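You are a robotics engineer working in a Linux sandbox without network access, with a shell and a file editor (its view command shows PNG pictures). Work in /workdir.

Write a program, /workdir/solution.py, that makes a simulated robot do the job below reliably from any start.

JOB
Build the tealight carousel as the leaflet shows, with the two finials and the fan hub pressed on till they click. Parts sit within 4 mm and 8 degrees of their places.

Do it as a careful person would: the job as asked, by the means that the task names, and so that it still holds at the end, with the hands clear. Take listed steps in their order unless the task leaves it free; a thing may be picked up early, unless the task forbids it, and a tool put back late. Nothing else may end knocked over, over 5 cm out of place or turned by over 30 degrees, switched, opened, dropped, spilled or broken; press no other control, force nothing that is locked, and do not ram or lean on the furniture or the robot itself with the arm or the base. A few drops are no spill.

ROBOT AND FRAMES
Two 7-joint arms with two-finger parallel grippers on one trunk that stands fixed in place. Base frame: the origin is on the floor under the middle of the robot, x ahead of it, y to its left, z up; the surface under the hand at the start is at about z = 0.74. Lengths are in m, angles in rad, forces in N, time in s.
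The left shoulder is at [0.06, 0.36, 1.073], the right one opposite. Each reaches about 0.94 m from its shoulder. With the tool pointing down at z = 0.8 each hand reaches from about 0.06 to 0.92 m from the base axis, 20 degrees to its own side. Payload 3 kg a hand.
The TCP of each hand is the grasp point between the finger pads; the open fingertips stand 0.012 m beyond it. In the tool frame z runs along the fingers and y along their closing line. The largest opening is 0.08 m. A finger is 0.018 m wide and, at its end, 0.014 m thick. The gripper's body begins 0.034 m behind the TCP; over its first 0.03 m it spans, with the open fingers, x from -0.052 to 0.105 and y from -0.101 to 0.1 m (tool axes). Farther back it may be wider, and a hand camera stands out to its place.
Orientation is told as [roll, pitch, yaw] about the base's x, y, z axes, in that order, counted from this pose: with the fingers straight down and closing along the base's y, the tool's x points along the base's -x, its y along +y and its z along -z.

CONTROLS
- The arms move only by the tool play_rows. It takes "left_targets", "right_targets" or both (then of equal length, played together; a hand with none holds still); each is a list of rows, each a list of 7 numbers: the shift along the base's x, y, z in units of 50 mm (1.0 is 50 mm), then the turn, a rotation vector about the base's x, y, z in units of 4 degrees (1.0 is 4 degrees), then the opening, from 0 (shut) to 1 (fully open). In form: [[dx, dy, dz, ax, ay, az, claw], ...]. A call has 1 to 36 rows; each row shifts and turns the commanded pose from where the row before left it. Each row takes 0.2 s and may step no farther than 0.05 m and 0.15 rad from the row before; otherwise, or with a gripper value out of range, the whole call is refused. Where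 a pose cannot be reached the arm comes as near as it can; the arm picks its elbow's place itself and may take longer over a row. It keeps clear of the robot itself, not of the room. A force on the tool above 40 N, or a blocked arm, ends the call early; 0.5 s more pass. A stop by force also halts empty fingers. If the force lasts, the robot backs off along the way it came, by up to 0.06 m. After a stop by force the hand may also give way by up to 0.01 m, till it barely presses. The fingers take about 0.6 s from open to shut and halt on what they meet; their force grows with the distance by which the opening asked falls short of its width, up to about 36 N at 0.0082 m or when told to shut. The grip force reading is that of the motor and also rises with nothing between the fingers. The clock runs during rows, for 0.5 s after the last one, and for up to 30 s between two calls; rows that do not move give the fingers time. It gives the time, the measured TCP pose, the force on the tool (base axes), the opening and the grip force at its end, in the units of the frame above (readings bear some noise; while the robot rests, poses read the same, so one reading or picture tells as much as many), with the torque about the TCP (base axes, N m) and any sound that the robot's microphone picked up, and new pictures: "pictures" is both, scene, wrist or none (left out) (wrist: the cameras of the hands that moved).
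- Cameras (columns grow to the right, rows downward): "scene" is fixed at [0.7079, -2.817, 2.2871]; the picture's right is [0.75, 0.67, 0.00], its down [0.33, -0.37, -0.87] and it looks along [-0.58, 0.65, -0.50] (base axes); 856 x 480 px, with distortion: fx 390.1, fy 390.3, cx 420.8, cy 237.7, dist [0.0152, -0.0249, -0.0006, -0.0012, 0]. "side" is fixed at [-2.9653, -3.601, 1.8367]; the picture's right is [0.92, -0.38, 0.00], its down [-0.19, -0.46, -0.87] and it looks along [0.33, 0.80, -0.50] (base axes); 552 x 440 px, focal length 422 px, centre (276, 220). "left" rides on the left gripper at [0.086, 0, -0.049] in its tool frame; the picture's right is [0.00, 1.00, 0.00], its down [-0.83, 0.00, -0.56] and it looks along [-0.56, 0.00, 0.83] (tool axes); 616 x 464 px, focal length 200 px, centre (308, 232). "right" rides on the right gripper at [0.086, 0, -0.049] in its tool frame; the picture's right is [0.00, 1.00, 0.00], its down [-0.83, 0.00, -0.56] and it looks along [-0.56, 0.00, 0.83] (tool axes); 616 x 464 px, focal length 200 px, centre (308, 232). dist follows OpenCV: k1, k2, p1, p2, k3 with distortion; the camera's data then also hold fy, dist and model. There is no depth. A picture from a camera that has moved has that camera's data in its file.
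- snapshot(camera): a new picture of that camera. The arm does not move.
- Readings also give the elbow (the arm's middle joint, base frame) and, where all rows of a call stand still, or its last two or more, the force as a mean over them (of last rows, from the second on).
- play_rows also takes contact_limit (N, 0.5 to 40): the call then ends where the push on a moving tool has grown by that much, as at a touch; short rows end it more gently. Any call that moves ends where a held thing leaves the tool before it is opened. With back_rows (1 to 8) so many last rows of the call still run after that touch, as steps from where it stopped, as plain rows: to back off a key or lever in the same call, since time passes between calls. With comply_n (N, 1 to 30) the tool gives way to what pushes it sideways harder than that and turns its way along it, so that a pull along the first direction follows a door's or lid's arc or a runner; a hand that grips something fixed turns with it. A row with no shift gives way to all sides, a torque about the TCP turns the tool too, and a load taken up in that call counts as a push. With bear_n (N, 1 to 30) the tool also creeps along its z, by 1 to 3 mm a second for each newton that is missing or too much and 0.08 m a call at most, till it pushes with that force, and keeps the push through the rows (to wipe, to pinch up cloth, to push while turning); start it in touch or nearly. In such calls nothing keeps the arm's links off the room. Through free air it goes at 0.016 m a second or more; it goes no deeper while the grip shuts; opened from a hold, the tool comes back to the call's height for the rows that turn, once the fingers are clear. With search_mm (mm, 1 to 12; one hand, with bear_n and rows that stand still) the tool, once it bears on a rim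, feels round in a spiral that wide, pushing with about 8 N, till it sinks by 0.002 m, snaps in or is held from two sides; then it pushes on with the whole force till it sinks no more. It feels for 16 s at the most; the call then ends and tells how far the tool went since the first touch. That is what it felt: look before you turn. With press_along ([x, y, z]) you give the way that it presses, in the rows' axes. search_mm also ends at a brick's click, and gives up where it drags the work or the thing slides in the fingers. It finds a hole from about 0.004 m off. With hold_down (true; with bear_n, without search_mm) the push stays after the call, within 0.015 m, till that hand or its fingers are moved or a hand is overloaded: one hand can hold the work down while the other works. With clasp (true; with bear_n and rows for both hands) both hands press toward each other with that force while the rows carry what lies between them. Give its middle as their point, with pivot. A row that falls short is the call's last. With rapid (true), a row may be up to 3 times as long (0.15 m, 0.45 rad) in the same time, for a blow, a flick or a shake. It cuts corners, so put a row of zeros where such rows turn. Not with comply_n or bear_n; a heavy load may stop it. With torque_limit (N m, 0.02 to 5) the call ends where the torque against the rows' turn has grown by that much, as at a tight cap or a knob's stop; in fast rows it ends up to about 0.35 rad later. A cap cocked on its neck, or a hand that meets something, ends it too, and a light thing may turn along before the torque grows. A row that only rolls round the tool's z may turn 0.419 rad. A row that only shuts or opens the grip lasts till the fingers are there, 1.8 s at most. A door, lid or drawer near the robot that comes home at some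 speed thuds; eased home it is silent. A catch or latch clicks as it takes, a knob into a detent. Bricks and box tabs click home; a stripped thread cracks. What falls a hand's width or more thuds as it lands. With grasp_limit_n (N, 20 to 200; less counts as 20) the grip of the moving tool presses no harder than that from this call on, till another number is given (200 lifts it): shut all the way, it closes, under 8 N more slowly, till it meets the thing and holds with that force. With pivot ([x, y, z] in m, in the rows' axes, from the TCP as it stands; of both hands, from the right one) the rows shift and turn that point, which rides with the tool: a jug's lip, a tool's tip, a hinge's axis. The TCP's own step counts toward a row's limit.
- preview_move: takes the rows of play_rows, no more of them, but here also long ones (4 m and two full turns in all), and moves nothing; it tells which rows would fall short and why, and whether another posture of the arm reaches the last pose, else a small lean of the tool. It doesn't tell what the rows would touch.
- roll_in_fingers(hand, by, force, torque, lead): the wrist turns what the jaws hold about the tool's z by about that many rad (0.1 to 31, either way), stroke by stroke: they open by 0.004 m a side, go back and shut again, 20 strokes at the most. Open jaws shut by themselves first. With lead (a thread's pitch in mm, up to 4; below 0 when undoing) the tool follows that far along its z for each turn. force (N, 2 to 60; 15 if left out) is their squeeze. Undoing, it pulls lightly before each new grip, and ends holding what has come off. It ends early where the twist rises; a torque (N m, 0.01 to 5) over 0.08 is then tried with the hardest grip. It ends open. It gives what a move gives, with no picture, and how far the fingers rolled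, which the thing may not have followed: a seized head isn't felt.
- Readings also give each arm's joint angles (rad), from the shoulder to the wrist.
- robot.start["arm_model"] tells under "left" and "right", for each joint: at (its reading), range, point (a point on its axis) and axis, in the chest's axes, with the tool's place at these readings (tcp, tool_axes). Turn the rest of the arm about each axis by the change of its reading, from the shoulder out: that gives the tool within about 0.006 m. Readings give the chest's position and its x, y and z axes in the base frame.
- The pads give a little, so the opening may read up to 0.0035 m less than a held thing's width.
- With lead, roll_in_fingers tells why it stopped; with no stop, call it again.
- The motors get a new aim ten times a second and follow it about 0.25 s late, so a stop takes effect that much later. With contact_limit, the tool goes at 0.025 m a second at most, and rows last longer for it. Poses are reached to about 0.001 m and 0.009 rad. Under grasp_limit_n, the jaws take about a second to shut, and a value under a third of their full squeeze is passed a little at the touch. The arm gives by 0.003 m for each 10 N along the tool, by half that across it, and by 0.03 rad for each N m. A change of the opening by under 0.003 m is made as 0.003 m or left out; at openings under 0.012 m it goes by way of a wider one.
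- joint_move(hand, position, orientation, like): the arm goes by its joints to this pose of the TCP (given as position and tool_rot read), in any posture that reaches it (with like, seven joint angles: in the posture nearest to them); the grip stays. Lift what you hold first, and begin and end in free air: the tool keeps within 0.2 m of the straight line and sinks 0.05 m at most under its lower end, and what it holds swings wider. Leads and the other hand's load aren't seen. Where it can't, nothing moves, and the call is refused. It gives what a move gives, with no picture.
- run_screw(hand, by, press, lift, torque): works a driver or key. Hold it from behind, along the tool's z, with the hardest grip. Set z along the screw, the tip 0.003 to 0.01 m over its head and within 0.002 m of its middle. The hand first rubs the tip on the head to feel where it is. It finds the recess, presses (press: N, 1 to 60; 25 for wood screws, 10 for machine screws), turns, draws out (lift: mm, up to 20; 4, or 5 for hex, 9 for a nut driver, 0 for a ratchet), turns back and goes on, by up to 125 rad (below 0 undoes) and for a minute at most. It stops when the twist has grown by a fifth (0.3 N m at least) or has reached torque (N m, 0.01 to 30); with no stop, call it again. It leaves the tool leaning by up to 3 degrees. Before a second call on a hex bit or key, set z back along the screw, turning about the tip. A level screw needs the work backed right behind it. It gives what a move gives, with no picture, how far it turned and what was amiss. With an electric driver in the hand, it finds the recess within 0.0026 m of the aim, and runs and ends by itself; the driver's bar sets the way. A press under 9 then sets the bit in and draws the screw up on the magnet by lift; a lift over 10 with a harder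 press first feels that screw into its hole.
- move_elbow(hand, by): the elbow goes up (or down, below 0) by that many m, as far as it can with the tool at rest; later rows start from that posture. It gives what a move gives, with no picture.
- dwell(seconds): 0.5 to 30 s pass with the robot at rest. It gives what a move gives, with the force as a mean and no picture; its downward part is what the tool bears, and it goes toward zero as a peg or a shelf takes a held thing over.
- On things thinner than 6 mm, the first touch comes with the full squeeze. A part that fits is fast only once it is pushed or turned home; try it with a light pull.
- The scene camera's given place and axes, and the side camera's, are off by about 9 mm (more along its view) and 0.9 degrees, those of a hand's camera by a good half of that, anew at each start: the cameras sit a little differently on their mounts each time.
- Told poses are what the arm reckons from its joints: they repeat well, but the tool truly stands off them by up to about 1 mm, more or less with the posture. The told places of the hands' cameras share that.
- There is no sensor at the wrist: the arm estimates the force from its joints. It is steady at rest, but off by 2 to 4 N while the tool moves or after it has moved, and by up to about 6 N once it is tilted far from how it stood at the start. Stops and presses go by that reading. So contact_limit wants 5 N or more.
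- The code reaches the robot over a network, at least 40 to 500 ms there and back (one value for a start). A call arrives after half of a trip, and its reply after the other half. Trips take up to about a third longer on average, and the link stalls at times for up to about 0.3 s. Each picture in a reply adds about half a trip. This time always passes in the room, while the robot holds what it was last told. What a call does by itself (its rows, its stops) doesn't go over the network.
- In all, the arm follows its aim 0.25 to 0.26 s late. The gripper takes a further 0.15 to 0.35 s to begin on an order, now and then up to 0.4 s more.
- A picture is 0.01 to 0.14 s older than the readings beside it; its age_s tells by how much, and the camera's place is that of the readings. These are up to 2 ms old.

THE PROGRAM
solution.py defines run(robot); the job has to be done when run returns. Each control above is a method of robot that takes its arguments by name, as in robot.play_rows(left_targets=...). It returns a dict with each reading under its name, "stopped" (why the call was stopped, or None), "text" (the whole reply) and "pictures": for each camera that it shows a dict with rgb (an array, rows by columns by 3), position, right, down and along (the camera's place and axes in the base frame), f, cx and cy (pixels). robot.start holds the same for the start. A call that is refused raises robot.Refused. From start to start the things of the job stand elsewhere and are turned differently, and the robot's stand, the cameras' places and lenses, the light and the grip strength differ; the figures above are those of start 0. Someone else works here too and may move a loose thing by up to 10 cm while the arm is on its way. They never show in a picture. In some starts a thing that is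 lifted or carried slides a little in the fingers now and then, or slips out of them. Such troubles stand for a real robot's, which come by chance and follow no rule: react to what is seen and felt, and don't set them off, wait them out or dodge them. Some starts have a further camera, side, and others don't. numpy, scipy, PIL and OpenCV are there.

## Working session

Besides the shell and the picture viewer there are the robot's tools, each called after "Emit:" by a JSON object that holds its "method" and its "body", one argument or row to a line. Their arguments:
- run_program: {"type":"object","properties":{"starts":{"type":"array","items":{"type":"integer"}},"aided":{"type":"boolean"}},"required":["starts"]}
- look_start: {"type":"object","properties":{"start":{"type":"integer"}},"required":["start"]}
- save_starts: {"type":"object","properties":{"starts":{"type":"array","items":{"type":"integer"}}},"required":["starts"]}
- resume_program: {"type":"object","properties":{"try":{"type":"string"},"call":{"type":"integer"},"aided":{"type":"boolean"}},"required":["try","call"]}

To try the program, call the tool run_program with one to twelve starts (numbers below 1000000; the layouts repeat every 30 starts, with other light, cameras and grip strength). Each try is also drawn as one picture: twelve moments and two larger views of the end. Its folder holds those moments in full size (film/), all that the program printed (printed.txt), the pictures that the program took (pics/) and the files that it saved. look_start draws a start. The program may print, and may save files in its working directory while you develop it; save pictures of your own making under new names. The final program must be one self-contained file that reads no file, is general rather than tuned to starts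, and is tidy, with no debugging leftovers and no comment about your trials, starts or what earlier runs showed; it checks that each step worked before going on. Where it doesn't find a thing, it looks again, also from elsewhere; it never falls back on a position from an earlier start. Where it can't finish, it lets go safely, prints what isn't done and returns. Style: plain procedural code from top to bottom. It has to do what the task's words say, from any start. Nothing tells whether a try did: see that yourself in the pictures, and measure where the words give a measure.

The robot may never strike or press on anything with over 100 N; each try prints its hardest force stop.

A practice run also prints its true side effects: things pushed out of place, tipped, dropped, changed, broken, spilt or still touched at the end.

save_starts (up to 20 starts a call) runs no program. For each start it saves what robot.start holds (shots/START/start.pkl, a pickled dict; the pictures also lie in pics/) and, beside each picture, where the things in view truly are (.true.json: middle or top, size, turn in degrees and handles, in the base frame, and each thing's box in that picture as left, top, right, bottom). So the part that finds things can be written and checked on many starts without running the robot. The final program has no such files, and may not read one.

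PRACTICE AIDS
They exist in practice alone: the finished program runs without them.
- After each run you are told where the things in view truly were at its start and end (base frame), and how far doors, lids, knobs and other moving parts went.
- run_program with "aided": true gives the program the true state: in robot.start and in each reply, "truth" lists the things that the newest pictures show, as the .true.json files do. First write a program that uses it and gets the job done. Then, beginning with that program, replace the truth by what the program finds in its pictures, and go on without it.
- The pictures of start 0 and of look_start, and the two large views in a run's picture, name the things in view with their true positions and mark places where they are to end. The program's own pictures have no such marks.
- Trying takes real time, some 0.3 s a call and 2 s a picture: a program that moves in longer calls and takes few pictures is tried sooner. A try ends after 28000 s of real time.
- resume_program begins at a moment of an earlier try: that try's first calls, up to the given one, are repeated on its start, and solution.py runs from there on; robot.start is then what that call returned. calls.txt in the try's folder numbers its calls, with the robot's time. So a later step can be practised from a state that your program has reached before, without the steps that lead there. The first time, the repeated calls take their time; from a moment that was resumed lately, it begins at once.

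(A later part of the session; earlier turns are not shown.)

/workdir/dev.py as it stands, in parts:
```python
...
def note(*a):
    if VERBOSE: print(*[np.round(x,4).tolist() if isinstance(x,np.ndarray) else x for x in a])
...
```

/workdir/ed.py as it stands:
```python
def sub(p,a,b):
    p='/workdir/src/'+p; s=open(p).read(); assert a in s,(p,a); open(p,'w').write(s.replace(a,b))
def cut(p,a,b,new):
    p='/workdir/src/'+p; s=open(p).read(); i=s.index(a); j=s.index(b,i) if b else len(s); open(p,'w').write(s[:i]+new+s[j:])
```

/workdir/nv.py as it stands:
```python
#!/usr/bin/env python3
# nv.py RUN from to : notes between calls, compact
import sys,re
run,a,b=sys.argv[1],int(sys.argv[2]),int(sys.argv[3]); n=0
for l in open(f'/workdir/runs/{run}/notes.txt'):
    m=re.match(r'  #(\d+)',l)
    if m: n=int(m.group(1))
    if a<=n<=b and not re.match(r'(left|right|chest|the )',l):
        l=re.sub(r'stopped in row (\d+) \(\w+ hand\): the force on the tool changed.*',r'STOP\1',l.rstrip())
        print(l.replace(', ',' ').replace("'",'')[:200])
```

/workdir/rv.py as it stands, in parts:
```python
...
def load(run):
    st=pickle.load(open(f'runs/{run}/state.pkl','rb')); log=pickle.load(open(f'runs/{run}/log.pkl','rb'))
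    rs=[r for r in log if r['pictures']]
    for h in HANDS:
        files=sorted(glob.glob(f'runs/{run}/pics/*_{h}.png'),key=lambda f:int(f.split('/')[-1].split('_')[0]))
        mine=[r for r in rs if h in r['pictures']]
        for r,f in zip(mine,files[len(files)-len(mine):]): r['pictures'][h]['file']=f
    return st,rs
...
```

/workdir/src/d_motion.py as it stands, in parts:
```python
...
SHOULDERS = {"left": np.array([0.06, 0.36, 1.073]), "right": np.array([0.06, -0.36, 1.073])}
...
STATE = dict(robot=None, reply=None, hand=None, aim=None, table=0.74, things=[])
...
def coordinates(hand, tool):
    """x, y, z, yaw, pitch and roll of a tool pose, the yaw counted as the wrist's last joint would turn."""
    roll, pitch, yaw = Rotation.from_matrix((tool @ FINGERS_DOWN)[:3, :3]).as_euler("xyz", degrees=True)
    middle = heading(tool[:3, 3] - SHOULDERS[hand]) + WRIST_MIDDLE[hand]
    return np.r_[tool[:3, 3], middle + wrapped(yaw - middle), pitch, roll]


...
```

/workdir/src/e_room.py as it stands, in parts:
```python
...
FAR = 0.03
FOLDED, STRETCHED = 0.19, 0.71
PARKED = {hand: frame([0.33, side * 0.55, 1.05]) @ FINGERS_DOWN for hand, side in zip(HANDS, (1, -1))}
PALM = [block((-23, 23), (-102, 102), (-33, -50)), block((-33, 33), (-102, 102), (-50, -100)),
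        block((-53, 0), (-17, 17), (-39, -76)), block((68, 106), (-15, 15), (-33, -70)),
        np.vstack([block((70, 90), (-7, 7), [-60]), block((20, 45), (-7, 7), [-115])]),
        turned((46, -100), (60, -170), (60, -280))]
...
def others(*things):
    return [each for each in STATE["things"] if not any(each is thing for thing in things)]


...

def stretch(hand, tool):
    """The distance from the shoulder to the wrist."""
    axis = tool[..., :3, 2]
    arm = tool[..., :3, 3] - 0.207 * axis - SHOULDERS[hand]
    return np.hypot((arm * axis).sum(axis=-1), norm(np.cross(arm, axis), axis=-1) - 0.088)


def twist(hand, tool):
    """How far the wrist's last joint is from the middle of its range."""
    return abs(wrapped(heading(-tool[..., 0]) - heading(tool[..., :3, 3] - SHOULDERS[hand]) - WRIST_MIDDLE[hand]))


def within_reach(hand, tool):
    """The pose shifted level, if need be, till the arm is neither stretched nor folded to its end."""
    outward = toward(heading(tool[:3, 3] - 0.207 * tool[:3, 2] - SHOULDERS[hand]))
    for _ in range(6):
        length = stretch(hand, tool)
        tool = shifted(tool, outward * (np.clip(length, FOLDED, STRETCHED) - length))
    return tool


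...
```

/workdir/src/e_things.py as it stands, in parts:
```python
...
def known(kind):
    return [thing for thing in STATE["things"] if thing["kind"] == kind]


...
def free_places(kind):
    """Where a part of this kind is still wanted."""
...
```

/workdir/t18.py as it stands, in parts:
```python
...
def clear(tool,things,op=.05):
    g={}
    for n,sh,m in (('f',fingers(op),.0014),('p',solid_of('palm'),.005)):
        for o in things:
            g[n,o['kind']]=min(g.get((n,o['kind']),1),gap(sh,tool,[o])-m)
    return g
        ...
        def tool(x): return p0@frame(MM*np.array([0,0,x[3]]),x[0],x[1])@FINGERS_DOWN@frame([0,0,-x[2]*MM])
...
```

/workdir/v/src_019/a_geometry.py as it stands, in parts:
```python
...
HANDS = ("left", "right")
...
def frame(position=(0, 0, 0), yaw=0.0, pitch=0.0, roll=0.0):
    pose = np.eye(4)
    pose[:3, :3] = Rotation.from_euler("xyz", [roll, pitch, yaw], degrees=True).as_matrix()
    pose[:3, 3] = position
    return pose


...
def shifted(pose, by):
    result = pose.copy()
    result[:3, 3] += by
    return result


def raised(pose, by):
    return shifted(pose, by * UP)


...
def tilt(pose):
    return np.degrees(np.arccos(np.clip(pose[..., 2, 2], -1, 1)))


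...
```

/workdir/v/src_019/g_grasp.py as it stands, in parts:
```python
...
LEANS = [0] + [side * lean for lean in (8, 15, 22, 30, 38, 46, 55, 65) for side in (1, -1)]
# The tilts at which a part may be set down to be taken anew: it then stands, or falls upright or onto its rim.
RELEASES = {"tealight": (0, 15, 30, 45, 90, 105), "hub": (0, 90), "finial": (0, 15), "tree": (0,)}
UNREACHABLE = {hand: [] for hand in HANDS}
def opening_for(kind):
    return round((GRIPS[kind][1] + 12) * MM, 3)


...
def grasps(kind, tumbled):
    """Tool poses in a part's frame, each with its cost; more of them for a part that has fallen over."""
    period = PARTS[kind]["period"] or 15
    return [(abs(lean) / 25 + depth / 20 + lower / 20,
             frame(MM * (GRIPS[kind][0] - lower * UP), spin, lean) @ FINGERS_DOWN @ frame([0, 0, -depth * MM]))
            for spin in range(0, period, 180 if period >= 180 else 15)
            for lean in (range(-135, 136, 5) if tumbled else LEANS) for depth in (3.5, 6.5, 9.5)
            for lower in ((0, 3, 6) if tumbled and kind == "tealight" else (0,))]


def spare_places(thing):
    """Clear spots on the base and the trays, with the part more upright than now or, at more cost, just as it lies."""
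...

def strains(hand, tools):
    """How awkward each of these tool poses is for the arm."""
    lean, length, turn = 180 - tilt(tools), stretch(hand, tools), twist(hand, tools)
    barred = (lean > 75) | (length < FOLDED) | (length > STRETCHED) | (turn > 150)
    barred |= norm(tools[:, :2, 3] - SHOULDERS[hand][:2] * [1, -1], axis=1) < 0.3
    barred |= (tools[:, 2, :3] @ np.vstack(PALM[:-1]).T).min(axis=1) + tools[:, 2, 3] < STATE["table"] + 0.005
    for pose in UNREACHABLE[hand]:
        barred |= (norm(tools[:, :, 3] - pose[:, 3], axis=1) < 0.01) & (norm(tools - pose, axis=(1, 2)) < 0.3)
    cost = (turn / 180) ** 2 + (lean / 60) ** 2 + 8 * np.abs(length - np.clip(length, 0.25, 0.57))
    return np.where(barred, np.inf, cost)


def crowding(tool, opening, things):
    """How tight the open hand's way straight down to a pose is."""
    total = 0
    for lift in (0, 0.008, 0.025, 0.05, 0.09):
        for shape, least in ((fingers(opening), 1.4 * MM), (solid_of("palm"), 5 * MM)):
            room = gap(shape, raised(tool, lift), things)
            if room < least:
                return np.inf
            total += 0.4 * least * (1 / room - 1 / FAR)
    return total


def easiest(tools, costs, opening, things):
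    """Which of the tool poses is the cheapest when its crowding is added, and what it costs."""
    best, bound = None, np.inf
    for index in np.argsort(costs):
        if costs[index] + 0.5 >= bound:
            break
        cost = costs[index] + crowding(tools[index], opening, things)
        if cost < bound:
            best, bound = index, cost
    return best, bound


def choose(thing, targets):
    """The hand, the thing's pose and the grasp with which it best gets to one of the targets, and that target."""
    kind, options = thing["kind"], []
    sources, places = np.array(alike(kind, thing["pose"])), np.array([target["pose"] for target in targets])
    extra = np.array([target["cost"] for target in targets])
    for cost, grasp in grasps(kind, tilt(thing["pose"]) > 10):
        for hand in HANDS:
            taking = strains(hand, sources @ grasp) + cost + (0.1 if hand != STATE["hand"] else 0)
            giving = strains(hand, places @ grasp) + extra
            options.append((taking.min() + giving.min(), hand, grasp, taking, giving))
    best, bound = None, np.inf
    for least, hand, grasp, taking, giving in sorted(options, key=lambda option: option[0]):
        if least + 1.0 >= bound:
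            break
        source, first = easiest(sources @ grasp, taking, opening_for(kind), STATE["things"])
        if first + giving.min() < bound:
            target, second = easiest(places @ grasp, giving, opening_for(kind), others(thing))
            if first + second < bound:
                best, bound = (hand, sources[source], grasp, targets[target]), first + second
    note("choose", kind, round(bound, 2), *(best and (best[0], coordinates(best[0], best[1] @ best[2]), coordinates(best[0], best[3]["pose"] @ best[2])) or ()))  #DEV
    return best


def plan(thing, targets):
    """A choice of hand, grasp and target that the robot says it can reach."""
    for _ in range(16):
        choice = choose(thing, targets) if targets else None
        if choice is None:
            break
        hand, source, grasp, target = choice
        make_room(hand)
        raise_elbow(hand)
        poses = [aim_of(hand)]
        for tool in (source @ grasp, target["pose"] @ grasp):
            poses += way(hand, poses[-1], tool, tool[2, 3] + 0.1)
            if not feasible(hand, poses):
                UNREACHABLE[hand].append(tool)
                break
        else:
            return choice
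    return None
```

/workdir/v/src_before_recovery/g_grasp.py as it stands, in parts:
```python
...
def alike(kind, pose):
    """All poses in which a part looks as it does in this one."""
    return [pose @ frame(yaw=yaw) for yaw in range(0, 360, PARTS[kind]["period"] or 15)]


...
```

```bash
cd /workdir && python3 - <<'E'
from ed import *
sub('a_geometry.py','    result[:3, 3] += by\n    return result','    result[..., :3, 3] += by\n    return result')
cut('e_room.py','def stretch(hand, tool):','def twist(','''def stretch(hand, tool):
    """The distance from the shoulder to the wrist, and how far the hand bends in from the line of the forearm."""
    axis = tool[..., :3, 2]
    arm = tool[..., :3, 3] - 0.207 * axis - SHOULDERS[hand]
    along, across = (arm * axis).sum(axis=-1), norm(np.cross(arm, axis), axis=-1) - 0.088
    length = np.hypot(along, across)
    forearm = np.arccos(np.clip((length ** 2 + FOREARM ** 2 - UPPER_ARM ** 2) / (2 * length * FOREARM), -1, 1))
    return length, np.degrees(np.arctan2(across, along) - forearm) - 12


''')
sub('e_room.py','FOLDED, STRETCHED = 0.19, 0.71\n','UPPER_ARM, FOREARM = 0.327, 0.393\nFOLDED, STRETCHED = 0.19, 0.71\n')
sub('e_room.py','        length = stretch(hand, tool)\n','        length = stretch(hand, tool)[0]\n')
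cut('g_grasp.py','def strains(','def crowding(','''def strains(hand, tools):
    """How awkward each of these tool poses is for the arm."""
    lean, turn, (length, bend) = 180 - tilt(tools), twist(hand, tools), stretch(hand, tools)
    barred = (lean > 75) | (turn > 150) | (bend < -10) | (length > STRETCHED)
    barred |= np.minimum(length, stretch(hand, raised(tools, 0.035))[0]) < FOLDED
    barred |= norm(tools[:, :2, 3] - SHOULDERS[hand][:2] * [1, -1], axis=1) < 0.36
    barred |= (tools[:, 2, :3] @ np.vstack(PALM[:-1]).T).min(axis=1) + tools[:, 2, 3] < STATE["table"] + 0.005
    for pose in UNREACHABLE[hand]:
        barred |= (norm(tools[:, :, 3] - pose[:, 3], axis=1) < 0.01) & (norm(tools - pose, axis=(1, 2)) < 0.3)
    cost = (turn / 180) ** 2 + (lean / 60) ** 2 + 8 * np.abs(length - np.clip(length, 0.25, 0.57))
    return np.where(barred, np.inf, cost + np.maximum(10 - bend, 0) / 20)


''')
sub('g_grasp.py','abs(lean) / 25 + depth','abs(lean) / (100 if tumbled else 25) + depth')
cut('g_grasp.py','def choose(','def plan(','''def choose(thing, targets):
    """The best way to get a thing to one of the targets: the hand, the thing's pose, the grasp, the hand's roll in
    taking it, and the target."""
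    kind, options = thing["kind"], []
    sources, places = np.array(alike(kind, thing["pose"])), np.array([target["pose"] for target in targets])
    rolls = np.array([frame(roll=roll) for roll in ROLLS])
    for cost, grasp in grasps(kind, tilt(thing["pose"]) > 10):
        tools = (sources[:, None] @ grasp @ rolls).reshape(-1, 4, 4)
        for hand in HANDS:
            taking = strains(hand, tools) + np.tile(np.abs(ROLLS) / 6, len(sources)) + cost + 0.1 * (hand != STATE["hand"])
            if taking.min() < np.inf:
                giving = strains(hand, places @ grasp) + [target["cost"] for target in targets]
                options.append((taking.min() + giving.min(), hand, grasp, tools, taking, giving))
    best, bound = None, np.inf
    for least, hand, grasp, tools, taking, giving in sorted(options, key=lambda option: option[0]):
        if least + 1.0 >= bound:
            break
        taken, first = easiest(tools, taking, bound - giving.min(), opening_for(kind), STATE["things"])
        if taken is not None:
            given, second = easiest(places @ grasp, giving, bound - first, opening_for(kind), others(thing))
            if given is not None:
                source, roll = divmod(taken, len(rolls))
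                best, bound = (hand, sources[source], grasp, rolls[roll], targets[given]), first + second
    note("choose", kind, round(bound, 2), *(best and (best[0], coordinates(best[0], best[1] @ best[2] @ best[3]).round(3), "roll", round(tilt(best[3])), coordinates(best[0], best[4]["pose"] @ best[2]).round(3), "tilt", round(tilt(best[4]["pose"]))) or ()))  #DEV
    return best


''')
cut('g_grasp.py','def easiest(','def choose(','''def easiest(tools, costs, bound, opening, things):
    """Which of the tool poses is the cheapest with its crowding added, if any is under the bound, and its cost."""
    best = None
    for index in np.argsort(costs):
        if costs[index] + 0.5 >= bound:
            break
        cost = costs[index] + crowding(tools[index], opening, things)
        if cost < bound:
            best, bound = index, cost
    return best, bound


''')
sub('g_grasp.py','''# The tilts at which''','''# The hand may take a part with so much roll; the shutting pads then bring the part into line.
ROLLS = [0, 11, -11, 24, -24]
# The tilts at which''')
E
cat > t29.py <<'E'
# planner bench: real tealights of all layouts, and synthetic ones
from dev import *
import dev,copy
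LAST=[]
dev.note=lambda *a: LAST.append(a)
seen=pickle.load(open('v/layouts.pkl','rb'))
def tryplan(t):
    t0=time.time(); LAST.clear(); c=choose(t,free_places(t['kind'])); how='direct'
    if not c: c=choose(t,spare_places(t)); how='shunt'
    return (how if c else 'NONE'),time.time()-t0,' '.join(str(np.round(x,3).tolist()) if isinstance(x,np.ndarray) else str(x) for x in LAST[-1][2:])
if __name__=='__main__':
  for k,(s,arms,state) in sorted(seen.items())[int(sys.argv[1])::2]:
    STATE.update(copy.deepcopy(state)); STATE['hand']='left'
    for t in known('tealight'):
        if tilt(t['pose'])<5 and t['pose'][2,3]>STATE['table']+.01: continue
        r=tryplan(t); print(k,'tilt %d'%tilt(t['pose']),r[0],'%.1fs'%r[1],r[2],flush=True)
E
export OMP_NUM_THREADS=1 OPENBLAS_NUM_THREADS=1; (python3 t29.py 0 > v/a.txt & python3 t29.py 1 > v/b.txt; wait); sort -n v/a.txt v/b.txt
```

```text
0 tilt 0 shunt 3.5s 4.1 left [0.837, 0.208, 0.756, -90.0, -8.0, 0.0] roll 0 [0.631, -0.04, 0.775, -60.0, -8.0, -0.0] tilt 0
1 tilt 0 direct 1.0s 2.16 left [0.821, 0.436, 0.763, -15.0, 0.0, 0.0] roll 0 [0.636, 0.199, 0.774, -59.276, 0.0, 0.0] tilt 0
1 tilt 89 shunt 1.8s 2.72 left [0.607, 0.267, 0.762, -90.446, 29.72, 0.0] roll 0 [0.695, 0.15, 0.785, -70.446, -15.0, -0.0] tilt 45
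3 tilt 38 shunt 27.0s 2.19 left [0.725, 0.127, 0.764, -75.886, 12.338, 9.486] roll 0 [0.622, -0.008, 0.779, -69.779, -10.0, 0.0] tilt 15
4 tilt 0 direct 2.5s 4.44 left [0.786, 0.248, 0.762, -30.0, 0.0, -11.0] roll 11 [0.589, 0.025, 0.774, -72.429, 0.0, 0.0] tilt 0
4 tilt 91 shunt 1.0s 3.04 right [0.413, 0.147, 0.762, 180.308, 46.767, 0.0] roll 0 [0.648, -0.019, 0.783, 80.308, -15.0, 0.0] tilt 30
5 tilt 91 shunt 1.0s 4.41 left [0.316, 0.324, 0.762, 2.732, 8.255, 7.576] roll 0 [0.397, -0.187, 0.781, -178.58, 55.0, 0.0] tilt 45
5 tilt 92 shunt 22.9s 5.53 left [0.659, 0.359, 0.764, -5.07, -7.716, 7.563] roll 0 [0.397, -0.187, 0.783, -103.759, -7.802, 0.0] tilt 92
6 tilt 0 direct 0.3s 1.16 left [0.696, 0.295, 0.762, -45.0, 0.0, 0.0] roll 0 [0.577, 0.062, 0.774, -75.65, 0.0, 0.0] tilt 0
6 tilt 89 shunt 1.6s 2.67 left [0.45, 0.133, 0.761, -89.358, 29.566, 0.0] roll 0 [0.519, 0.012, 0.784, -89.358, -15.0, -0.0] tilt 45
7 tilt 50 shunt 20.7s 1.77 left [0.605, 0.262, 0.767, -84.063, 30.868, -0.0] roll 0 [0.538, 0.121, 0.777, -104.063, -20.0, -0.0] tilt 0
8 tilt 0 direct 0.5s 1.89 left [0.791, 0.367, 0.762, -45.0, 0.0, 0.0] roll 0 [0.594, 0.058, 0.774, -74.238, 0.0, 0.0] tilt 0
9 tilt 0 direct 0.6s 1.41 left [0.726, 0.333, 0.762, -30.0, 0.0, 0.0] roll 0 [0.582, -0.002, 0.774, -79.45, 0.0, 0.0] tilt 0
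9 tilt 54 shunt 18.7s 1.91 left [0.515, 0.179, 0.767, -90.308, 34.193, 0.0] roll 0 [0.529, 0.053, 0.778, -90.308, -20.0, 0.0] tilt 0
10 tilt 92 shunt 2.5s 5.59 left [0.265, 0.341, 0.763, 5.45, 17.812, 7.875] roll 0 [0.427, 0.112, 0.782, -77.238, 17.988, 0.0] tilt 92
11 tilt 45 direct 4.7s 1.67 left [0.504, 0.225, 0.768, -70.025, 43.413, 14.685] roll 0 [0.608, 0.039, 0.774, -75.108, 0.0, 0.0] tilt 0
11 tilt 46 shunt 10.3s 2.5 left [0.781, 0.247, 0.768, -69.962, 3.633, 16.025] roll 0 [0.665, 0.088, 0.782, -67.044, -25.0, -0.0] tilt 15
12 tilt 0 direct 0.4s 1.18 left [0.626, 0.168, 0.762, -45.0, 0.0, 0.0] roll 0 [0.45, 0.107, 0.775, -76.973, 0.0, 0.0] tilt 0
13 tilt 41 direct 5.5s 2.08 left [0.392, 0.128, 0.768, -99.208, 41.116, -6.598] roll 0 [0.425, -0.05, 0.775, -92.499, 0.0, 0.0] tilt 0
14 tilt 0 direct 0.5s 1.84 left [0.793, 0.36, 0.762, -45.0, 0.0, 0.0] roll 0 [0.565, 0.011, 0.774, -76.156, 0.0, 0.0] tilt 0
16 tilt 91 shunt 17.0s 4.85 left [0.709, 0.181, 0.762, 0.931, -8.158, 0.0] roll 0 [0.582, 0.005, 0.782, -79.069, -8.158, 0.0] tilt 92
17 tilt 54 direct 3.4s 2.19 left [0.417, 0.267, 0.768, -90.601, 54.664, 0.0] roll 0 [0.621, 0.179, 0.775, -62.688, 0.0, 0.0] tilt 0
18 tilt 0 NONE 5.6s inf
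18 tilt 89 shunt 1.1s 2.73 left [0.467, 0.268, 0.761, -89.749, 44.48, -0.0] roll 0 [0.539, -0.107, 0.781, -89.749, -15.0, 0.0] tilt 30
20 tilt 39 direct 4.3s 1.45 left [0.389, 0.126, 0.769, -83.811, 39.509, 6.232] roll 0 [0.585, 0.022, 0.774, -79.878, 0.0, 0.0] tilt 0
22 tilt 92 shunt 3.2s 4.83 left [0.745, 0.311, 0.763, -4.075, 11.918, 7.661] roll 0 [0.486, -0.185, 0.779, -5.402, -35.0, 0.0] tilt 45
23 tilt 0 direct 0.5s 1.91 left [0.801, 0.408, 0.761, -45.0, 0.0, 0.0] roll 0 [0.677, 0.158, 0.774, -63.464, 0.0, 0.0] tilt 0
23 tilt 89 shunt 1.4s 2.73 left [0.548, 0.24, 0.761, -92.322, 29.699, 0.0] roll 0 [0.617, 0.111, 0.784, -72.322, -15.0, -0.0] tilt 45
24 tilt 0 direct 0.6s 1.63 left [0.751, 0.449, 0.762, -45.0, 0.0, 0.0] roll 0 [0.578, 0.131, 0.774, -69.629, 0.0, 0.0] tilt 0
24 tilt 90 shunt 0.9s 4.07 left [0.362, 0.335, 0.763, -5.169, 4.064, 7.518] roll 0 [0.516, 0.174, 0.784, -65.823, 50.0, 0.0] tilt 45
25 tilt 47 shunt 3.3s 2.71 left [0.338, 0.299, 0.765, -9.458, 4.36, 16.496] roll 0 [0.505, 0.102, 0.779, -75.176, 35.0, -0.0] tilt 15
26 tilt 92 shunt 0.9s 4.07 left [0.365, 0.287, 0.762, -5.158, 2.347, 7.499] roll 0 [0.538, 0.12, 0.784, -85.81, 50.0, 0.0] tilt 45
27 tilt 89 shunt 1.5s 2.77 left [0.548, 0.217, 0.762, -89.235, 29.651, 0.0] roll 0 [0.619, 0.107, 0.785, -69.235, -15.0, 0.0] tilt 45
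27 tilt 91 shunt 1.0s 2.83 left [0.439, 0.219, 0.761, -92.989, 46.483, 0.0] roll 0 [0.618, 0.108, 0.783, -72.989, -15.0, 0.0] tilt 30
28 tilt 0 direct 0.4s 1.19 left [0.688, 0.448, 0.761, -30.0, 0.0, 0.0] roll 0 [0.489, 0.203, 0.774, -64.715, 0.0, 0.0] tilt 0
28 tilt 51 shunt 22.4s 1.85 left [0.519, 0.298, 0.765, -94.105, 31.032, -6.842] roll 0 [0.388, -0.186, 0.778, -105.875, -5.0, 0.0] tilt 15
28 tilt 54 direct 3.8s 2.17 left [0.39, 0.282, 0.767, -86.911, 54.366, 0.0] roll 0 [0.489, 0.203, 0.774, -64.715, 0.0, 0.0] tilt 0
29 tilt 43 shunt 27.3s 1.95 left [0.628, 0.182, 0.768, -66.739, 11.288, 15.721] roll 0 [0.474, 0.044, 0.783, -106.491, -15.0, 0.0] tilt 15
```

```bash
cd /workdir && ./nv.py 020_start86 436 460 | cut -c1-190; echo; ./nv.py 020_start88 418 436 | cut -c1-190
```

```text
  #436 p l 2  t=812.5 [0.5345 0.0405 0.9196] [-0.2 0.0 -78.9] F [1.1 0.8 0.8] w 0.0144 43.2    PIC107
inspect finial 0.86 [-0.2 -0.2 0.0 -0.2 -0.7 -0.0]
pin 0.74 [-1.1867 0.0965 0.0]
  #437 p l 6  t=814.4 [0.5332 0.0412 0.8967] [-0.2 0.8 -78.5] F [0.3 0.5 0.4] w 0.0144 43.0
  #438 p l 2  t=815.4 [0.5331 0.0413 0.8968] [-0.2 0.8 -78.5] F [0.3 0.6 0.3] w 0.0144 42.7    PIC108
inspect finial 0.92 [0.2 -0.0 0.1 0.0 0.8 -0.0]
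pin 0.7 [-1.1573 0.1698 0.0]
  #439 p l 2  t=816.5 [0.5333 0.0406 0.893] [-0.2 -0.2 -78.5] F [0.3 0.9 0.5] w 0.0144 42.8
over [0.1 -0.3 11.4 -0.1 0.0 0.2]
  #440 p l 18 {bear_n: 10 press_along: [0 0 -1]} t=820.6 [0.5337 0.0404 0.8828] [0.0 -0.3 -78.5] F [0.3 2.1 9.7] w 0.0144 42.6
inserted finial [0.5035 -0.4813 1.1645]
  #441 p l 12 {bear_n: 15 press_along: [0 0 -1]} t=823.6 [0.5345 0.0392 0.8815] [0.1 -0.3 -78.5] F [-1.7 0.6 15.0] w 0.0144 42.9  {heard: snap}
  #442 p l 2  t=825.4 [0.5349 0.0394 0.8818] [0.0 -0.2 -78.5] F [-0.9 0.1 0.1] w 0.0276 0.0
  #443 p l 6  t=827.2 [0.5336 0.0407 0.9092] [0.0 -0.2 -78.5] F [0.5 -0.1 -1.1] w 0.0276 0.1
CHECKPOINT 443 hub real 616
choose hub 0.96 left [0.5587 -0.0768 0.78 -135.0 0.0 0.0] [0.5385 0.1204 0.9068 -78.3252 -0.0775 -0.0778]
  #447 p l 15  t=831.8 [0.5225 -0.1402 0.8398] [-0.1 0.0 -135.2] F [0.1 -0.4 0.9] w 0.07 0.1
  #448 p l 2  t=832.7 [0.5227 -0.14 0.8398] [-0.1 0.0 -135.2] F [0.3 -0.4 0.9] w 0.07 0.2    PIC109
  #450 p l 7  t=834.9 [0.5585 -0.0766 0.8493] [-0.1 -0.1 -135.1] F [-0.8 0.1 0.2] w 0.07 0.0
  #451 p l 2  t=835.9 [0.5585 -0.0766 0.8493] [-0.1 0.0 -135.1] F [-0.8 0.1 0.2] w 0.07 0.1    PIC110
   spin 0.91 0.0
locate hub 2 0.89 [0.1 0.2 0.7 -0.1 -0.1 0.1] [0.5588 -0.0766 0.7592] tilt 0.1
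   shown 514 0.89
   shown 190 0.84
  #452 p l 6  t=837.8 [0.5588 -0.076 0.8111] [-0.2 0.0 -134.6] F [-1.1 0.9 1.4] w 0.07 0.0
  #453 p l 7 {contact_limit: 7} t=839.8 [0.5588 -0.0766 0.7806] [-0.2 0.0 -134.6] F [0.6 1.0 0.1] w 0.07 0.1
  #454 p l 2  t=841.2 [0.5589 -0.0764 0.7805] [0.1 0.3 -134.6] F [0.1 1.0 -0.1] w 0.058 43.1
  #455 p l 5  t=842.8 [0.5583 -0.0765 0.7967] [0.1 0.2 -134.6] F [1.1 1.0 1.4] w 0.058 42.8
  #457 p l 19  t=846.0 [0.5691 -0.0123 0.9492] [0.2 -0.2 -112.9] F [0.9 0.2 -0.4] w 0.0 25.7 stopped in row 13 (left hand): the held thing left the tool; the commanded pose is now the measur
  #458 p l 2  t=847.5 [0.5688 -0.0123 0.9494] [0.2 -0.2 -113.0] F [-0.2 0.6 0.7] w 0.07 0.0
  #459 p l 6  t=849.3 [0.569 -0.0116 0.9841] [0.3 -0.2 -113.0] F [-0.4 -0.3 -1.0] w 0.07 0.0
SAY setback hub at call 459
  #460 p l 25  t=855.0 [0.3291 0.5499 1.0492] [0.0 0.0 0.0] F [0.4 -0.8 -0.1] w 0.07 0.1

  #418 p l 6  t=806.5 [0.549 0.2313 0.9087] [-0.1 -0.1 -64.3] F [-0.3 -0.6 -1.0] w 0.0264 0.1
CHECKPOINT 418 hub real 659
choose hub 0.57 left [0.5078 -0.0265 0.7807 -75.0 0.0 0.0] [0.5448 0.1524 0.906 -78.4997 -0.6393 -0.9412]
  #422 p l 18  t=811.4 [0.5456 -0.0885 0.8412] [-0.3 0.1 -75.0] F [-0.8 -1.1 0.4] w 0.0703 0.0
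  #423 p l 2  t=812.4 [0.5455 -0.0883 0.8413] [-0.3 0.1 -75.0] F [-0.7 -1.4 0.5] w 0.0703 0.1    PIC106
  #425 p l 7  t=814.6 [0.5074 -0.0269 0.8413] [-0.1 0.0 -75.0] F [-0.7 -0.4 0.4] w 0.0703 0.0
  #426 p l 2  t=815.6 [0.5077 -0.0267 0.8413] [-0.1 0.0 -75.0] F [-0.4 -0.2 0.2] w 0.0703 0.1    PIC107
   spin 0.91 0.0
locate hub 2 0.96 [0.2 -0.1 -0.4 -0.3 -0.1 0.1] [0.5081 -0.0266 0.7588] tilt 0.3
   shown 493 0.96
   shown 191 0.98
  #427 p l 6  t=817.6 [0.5077 -0.0267 0.8099] [0.2 -0.5 -75.0] F [-1.5 -0.3 0.1] w 0.0703 0.0
  #428 p l 6 {contact_limit: 7} t=819.4 [0.5078 -0.0268 0.7803] [0.2 -0.6 -75.0] F [-1.0 -0.1 -1.1] w 0.0703 0.0
  #429 p l 2  t=821.2 [0.508 -0.0265 0.7804] [-0.2 -0.4 -75.0] F [-0.1 -0.2 -1.5] w 0.0584 34.9
  #430 p l 5  t=822.8 [0.508 -0.026 0.796] [-0.2 -0.4 -75.0] F [0.6 -1.1 -1.7] w 0.0584 35.1
  #432 p l 16  t=824.0 [0.5085 -0.0266 0.8121] [-0.1 -0.3 -74.9] F [0.6 0.3 -0.8] w 0.0 26.1 stopped in row 1 (left hand): the held thing left the tool; the commanded pose is now the measure
  #433 p l 2  t=825.6 [0.5082 -0.0268 0.8119] [-0.1 -0.2 -74.9] F [0.6 0.1 -0.4] w 0.0703 0.1
  #434 p l 6  t=827.4 [0.5081 -0.0267 0.8468] [-0.1 -0.2 -74.9] F [-1.3 -0.2 -1.1] w 0.0703 0.1
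SAY setback hub at call 434
  #435 p l 32  t=834.5 [0.3302 0.5491 1.0503] [0.1 -0.2 0.0] F [-0.8 -1.0 -0.9] w 0.0703 0.0
```

```bash
cd /workdir && ./nv.py 020_start91 343 357 | cut -c1-190; echo; ./nv.py 020_start91 446 494 | grep -v "shown\|spin" | cut -c1-190; ./nv.py 020_start89 112 130 | grep -v "shown\|spin" | cut -c1-190
```

```text
  #344 p l 20  t=715.7 [0.7081 0.4028 0.8376] [-0.3 0.2 0.0] F [-0.4 0.5 0.8] w 0.0367 0.1
  #345 p l 2  t=716.9 [0.7079 0.4028 0.8373] [-0.3 0.2 0.0] F [-0.5 0.4 0.4] w 0.0367 0.0    PIC89
  #347 p l 7  t=719.5 [0.6378 0.3821 0.8269] [0.2 0.1 0.0] F [0.7 0.1 -0.2] w 0.0367 0.0
  #348 p l 2  t=720.7 [0.6379 0.3824 0.8266] [0.2 0.1 0.0] F [0.8 -0.3 0.0] w 0.0367 0.1    PIC90
locate beam 2 0.87 [-0.4 -0.2 -0.1 0.0 0.0 0.1] [0.6378 0.3826 0.7665] tilt 0.0
   shown 347 0.88
   shown 213 0.88
  #349 p l 5  t=722.8 [0.6381 0.3823 0.8072] [-0.2 0.1 -0.1] F [2.0 -0.3 0.8] w 0.0367 0.1
  #350 p l 7 {contact_limit: 7} t=725.0 [0.6383 0.3824 0.7768] [-0.2 0.0 0.0] F [2.4 -0.7 0.5] w 0.0367 0.1
  #351 p l 2  t=726.6 [0.6383 0.3824 0.7765] [-0.2 0.0 0.0] F [2.2 -0.9 0.5] w 0.0234 35.7
  #352 p l 6  t=728.6 [0.6378 0.3824 0.7986] [-0.2 0.1 0.0] F [2.8 -0.4 -1.5] w 0.0234 36.3
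  #354 p l 22  t=731.1 [0.6377 0.3822 0.9351] [-0.2 -0.1 0.0] F [0.8 -1.2 -0.2] w 0.0 25.2 stopped in row 7 (left hand): the held thing left the tool; the commanded pose is now the measured 
  #355 p l 2  t=732.9 [0.6379 0.3823 0.9347] [-0.2 0.1 0.0] F [0.9 -0.5 -0.1] w 0.0359 0.0
  #356 p l 6  t=734.9 [0.6378 0.3824 0.9699] [-0.2 0.0 0.0] F [-0.3 -2.1 -0.3] w 0.0359 0.0
SAY setback beam at call 356

  #448 p l 12  t=910.2 [0.6959 -0.0894 0.8399] [0.0 -0.1 -74.7] F [1.2 0.5 -0.4] w 0.0698 0.0
  #449 p l 2  t=911.3 [0.6955 -0.0896 0.8397] [0.0 -0.1 -74.7] F [0.7 0.4 -0.8] w 0.0698 0.0    PIC112
  #451 p l 7  t=914.0 [0.6582 -0.0265 0.8205] [0.0 -0.1 -74.7] F [2.2 0.2 0.1] w 0.0698 0.1
  #452 p l 2  t=915.2 [0.6581 -0.0265 0.8201] [0.0 -0.1 -74.7] F [2.3 0.2 -0.2] w 0.0698 0.1    PIC113
locate hub 2 0.87 [-0.1 -0.2 -0.4 -0.1 0.1 -0.0] [0.6579 -0.0269 0.7584] tilt 0.2
  #453 p l 5  t=917.2 [0.6575 -0.0272 0.81] [0.0 -0.1 -75.2] F [2.2 -0.4 -0.6] w 0.0698 0.1
  #454 p l 7 {contact_limit: 7} t=919.4 [0.6578 -0.0273 0.7796] [0.0 -0.1 -75.2] F [0.1 1.0 0.5] w 0.0698 0.1
  #455 p l 2  t=921.5 [0.6578 -0.0272 0.7796] [0.0 -0.1 -75.2] F [-0.1 0.9 0.5] w 0.0581 35.5
  #456 p l 5  t=923.2 [0.658 -0.0272 0.7956] [0.0 -0.1 -75.2] F [-0.8 0.7 -2.0] w 0.0581 35.7
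  #458 p l 17  t=925.3 [0.6582 -0.0268 0.8783] [0.0 -0.2 -75.2] F [0.6 1.2 -1.0] w 0.0062 0.6 stopped in row 5 (left hand): the held thing left the tool; the commanded pose is now the measur
  #459 p l 2  t=927.1 [0.6578 -0.0272 0.8781] [0.0 -0.2 -75.2] F [0.8 0.3 -0.7] w 0.0694 0.1
  #460 p l 6  t=929.1 [0.6579 -0.0263 0.9133] [0.0 -0.2 -75.2] F [1.5 0.6 -0.2] w 0.0694 0.1
SAY setback hub at call 460
  #461 p l 29  t=935.8 [0.3292 0.5508 1.05] [0.0 0.1 0.1] F [0.2 0.2 -1.3] w 0.0694 0.1
  #463 p r 28  t=943.4 [0.6446 -0.0079 0.9169] [-0.1 0.0 -61.1] F [-0.8 1.2 0.9] w 0.0796 0.0
  #464 p r 2  t=944.5 [0.645 -0.008 0.9163] [-0.2 0.0 -61.1] F [-1.4 0.3 1.1] w 0.0796 0.1    PIC114
  #466 p r 16  t=949.0 [0.6356 -0.0406 0.9164] [0.2 -0.1 29.2] F [0.2 1.4 0.1] w 0.0796 0.1
  #467 p r 2  t=950.2 [0.6356 -0.0405 0.9164] [0.2 -0.1 29.2] F [0.2 1.3 0.1] w 0.0796 0.0    PIC115
  #469 p r 16  t=954.8 [0.6684 -0.0499 0.9158] [0.1 0.0 119.1] F [-3.2 1.5 -0.1] w 0.0796 0.0
  #470 p r 2  t=955.9 [0.6684 -0.0499 0.9159] [0.1 0.0 119.1] F [-3.1 1.4 -0.2] w 0.0796 0.1    PIC116
  #472 p r 16  t=960.5 [0.6775 -0.0175 0.9157] [0.1 0.0 -150.9] F [-0.8 0.9 1.3] w 0.0796 0.0
  #473 p r 2  t=961.7 [0.6776 -0.0176 0.9158] [0.1 0.0 -151.0] F [-0.8 0.9 1.3] w 0.0796 0.0    PIC117
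  cand hub False [-35.664 -181.5958 8.6659] 0 score 0.92 good 0.93 low 18.7 True
searched [0.6566 -0.0287 0.867] 4 {hub: 1 finial: 2 tree: 3 turntable: 1 pillar: 2 beam: 1 vane: 6 tealight: 4}
CHECKPOINT 473 hub real 657
choose hub 1.74 left [0.6581 -0.0275 0.7801 -55.0 0.0 0.0] [0.7003 0.1576 0.9065 -61.5654 -0.8476 -2.6751]
  #474 p r 36  t=970.3 [0.3286 -0.5494 1.0501] [-0.1 0.2 -0.2] F [-0.6 1.2 0.4] w 0.0796 0.1
  #475 p r 1  t=971.3 [0.3308 -0.5504 1.05] [0.2 -0.1 0.4] F [-0.7 1.2 0.4] w 0.0796 0.1
  #476 m r 0 {hand: right by: 0.2} t=972.7 [0.3307 -0.5501 1.0501] [0.1 -0.1 0.3] F [-0.2 0.7 0.5] w 0.0796 0.1  {right hand out of reach approached as far as the arm can: row 1} [-0.1442 -0
  #480 p l 35  t=981.8 [0.7157 -0.0725 0.84] [-0.1 0.0 -54.7] F [1.1 1.4 1.4] w 0.0694 0.1
  #481 p l 2  t=983.0 [0.7157 -0.0724 0.84] [-0.1 0.0 -54.7] F [1.2 1.7 1.0] w 0.0694 0.0    PIC118
  #483 p l 7  t=985.7 [0.6579 -0.0274 0.8493] [0.1 -0.1 -55.2] F [2.4 -0.8 0.9] w 0.0694 0.1
  #484 p l 2  t=986.9 [0.6579 -0.0276 0.8492] [0.1 0.0 -55.2] F [2.6 -0.8 0.8] w 0.0694 0.0    PIC119
locate hub 2 0.93 [-1.0 -0.1 0.3 -0.2 0.6 -0.3] [0.6571 -0.0276 0.7589] tilt 0.7
  #485 p l 6  t=989.2 [0.6571 -0.0283 0.81] [-0.3 0.3 -55.2] F [2.7 -0.6 0.4] w 0.0694 0.1
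  #486 p l 6 {contact_limit: 7} t=991.2 [0.6575 -0.028 0.7802] [-0.3 0.3 -55.2] F [1.2 -0.7 1.7] w 0.0694 0.0
  #487 p l 2  t=993.3 [0.6575 -0.0277 0.7799] [-0.6 -0.1 -55.2] F [1.3 -0.8 1.9] w 0.0581 36.2
  #488 p l 5  t=995.1 [0.6574 -0.028 0.7968] [-0.6 -0.2 -55.2] F [0.9 -1.0 -1.3] w 0.0581 36.2
  #490 p l 17  t=998.0 [0.657 -0.0275 0.9415] [-0.5 0.2 -55.3] F [1.6 1.0 -0.1] w 0.048 0.1 stopped in row 8 (left hand): the held thing left the tool; the commanded pose is now the measured
  #491 p l 2  t=999.7 [0.6569 -0.0276 0.941] [-0.6 0.3 -55.3] F [1.1 0.6 -0.3] w 0.0698 0.1
  #492 p l 6  t=1001.7 [0.6574 -0.0278 0.9756] [-0.6 0.3 -55.3] F [0.0 -1.3 -1.0] w 0.0698 0.1
SAY setback hub at call 492
  #493 p l 26  t=1007.8 [0.3296 0.5498 1.05] [0.2 -0.2 -0.2] F [-0.1 -0.3 -1.0] w 0.0698 0.1
  #112 p l 18 {bear_n: 10 press_along: [0 0 -1]} t=237.2 [0.414 -0.004 0.7739] [0.1 0.8 -90.9] F [-1.3 -1.2 9.2] w 0.0365 32.8
inserted tealight [0.6922 -0.2694 1.263]
  #113 p l 2  t=239.0 [0.4142 -0.004 0.774] [0.1 0.8 -90.9] F [-1.4 -1.1 0.3] w 0.0504 0.0
  #114 p l 6  t=240.9 [0.4134 -0.0036 0.8058] [0.1 0.8 -91.0] F [-1.2 -0.1 -0.3] w 0.0504 0.1
  #115 p l 2  t=241.9 [0.4136 -0.0037 0.8056] [0.1 0.8 -90.9] F [-1.3 -0.2 -0.3] w 0.0504 0.0    PIC33
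locate tealight 1 0.65 [1.3 -1.1 -0.6 0.0 0.0 -0.0] [0.4144 -0.004 0.7524] tilt 0.0
CHECKPOINT 115 tealight real 259
choose tealight 1.11 left [0.3544 0.2565 0.7806 -60.0 0.0 0.0] [0.4145 0.0935 0.7745 -75.819 0.0 0.0]
  #116 m l 0 {hand: left by: 0.2} t=243.6 [0.4136 -0.0038 0.8057] [0.1 0.9 -91.0] F [-1.8 1.0 -0.7] w 0.0504 0.1  {left hand out of reach approached as far as the arm can: row 1} [0.1289 0.1
  #120 p l 11  t=247.0 [0.4069 0.2058 0.8401] [-0.1 -0.2 -60.1] F [-1.4 1.1 -1.6] w 0.0504 0.0
  #121 p l 2  t=248.1 [0.4071 0.2057 0.8402] [-0.1 -0.2 -60.2] F [-1.4 0.9 -1.6] w 0.0504 0.0    PIC34
  #123 p l 7  t=250.6 [0.3541 0.2562 0.8207] [-0.3 0.0 -60.1] F [-1.3 0.1 -0.7] w 0.0504 0.0
  #124 p l 2  t=251.6 [0.3542 0.2565 0.8206] [-0.2 0.0 -60.0] F [-1.3 0.2 -0.6] w 0.0504 0.0    PIC35
locate tealight 2 0.57 [-0.2 0.8 1.4 0.0 0.0 0.0] [0.3542 0.2573 0.7605] tilt 0.0
  #125 p l 5  t=254.3 [0.3546 0.2572 0.8119] [-0.3 0.0 -60.0] F [-1.1 -1.5 -0.1] w 0.0504 0.0
  #126 p l 6 {contact_limit: 7} t=256.2 [0.3544 0.2575 0.7818] [-0.2 0.0 -60.1] F [-0.3 0.4 -0.5] w 0.0504 0.1
  #127 p l 2  t=257.9 [0.3546 0.2575 0.7819] [0.0 0.3 -60.0] F [0.1 1.5 -0.6] w 0.0 25.7
  #128 p l 2  t=259.4 [0.3546 0.2575 0.7819] [0.0 0.3 -60.0] F [0.1 1.4 -0.6] w 0.0504 0.1
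  #129 p l 6  t=261.4 [0.3547 0.2578 0.8162] [-0.1 0.3 -60.0] F [-1.7 -0.6 -1.1] w 0.0504 0.1
SAY setback tealight at call 129
```

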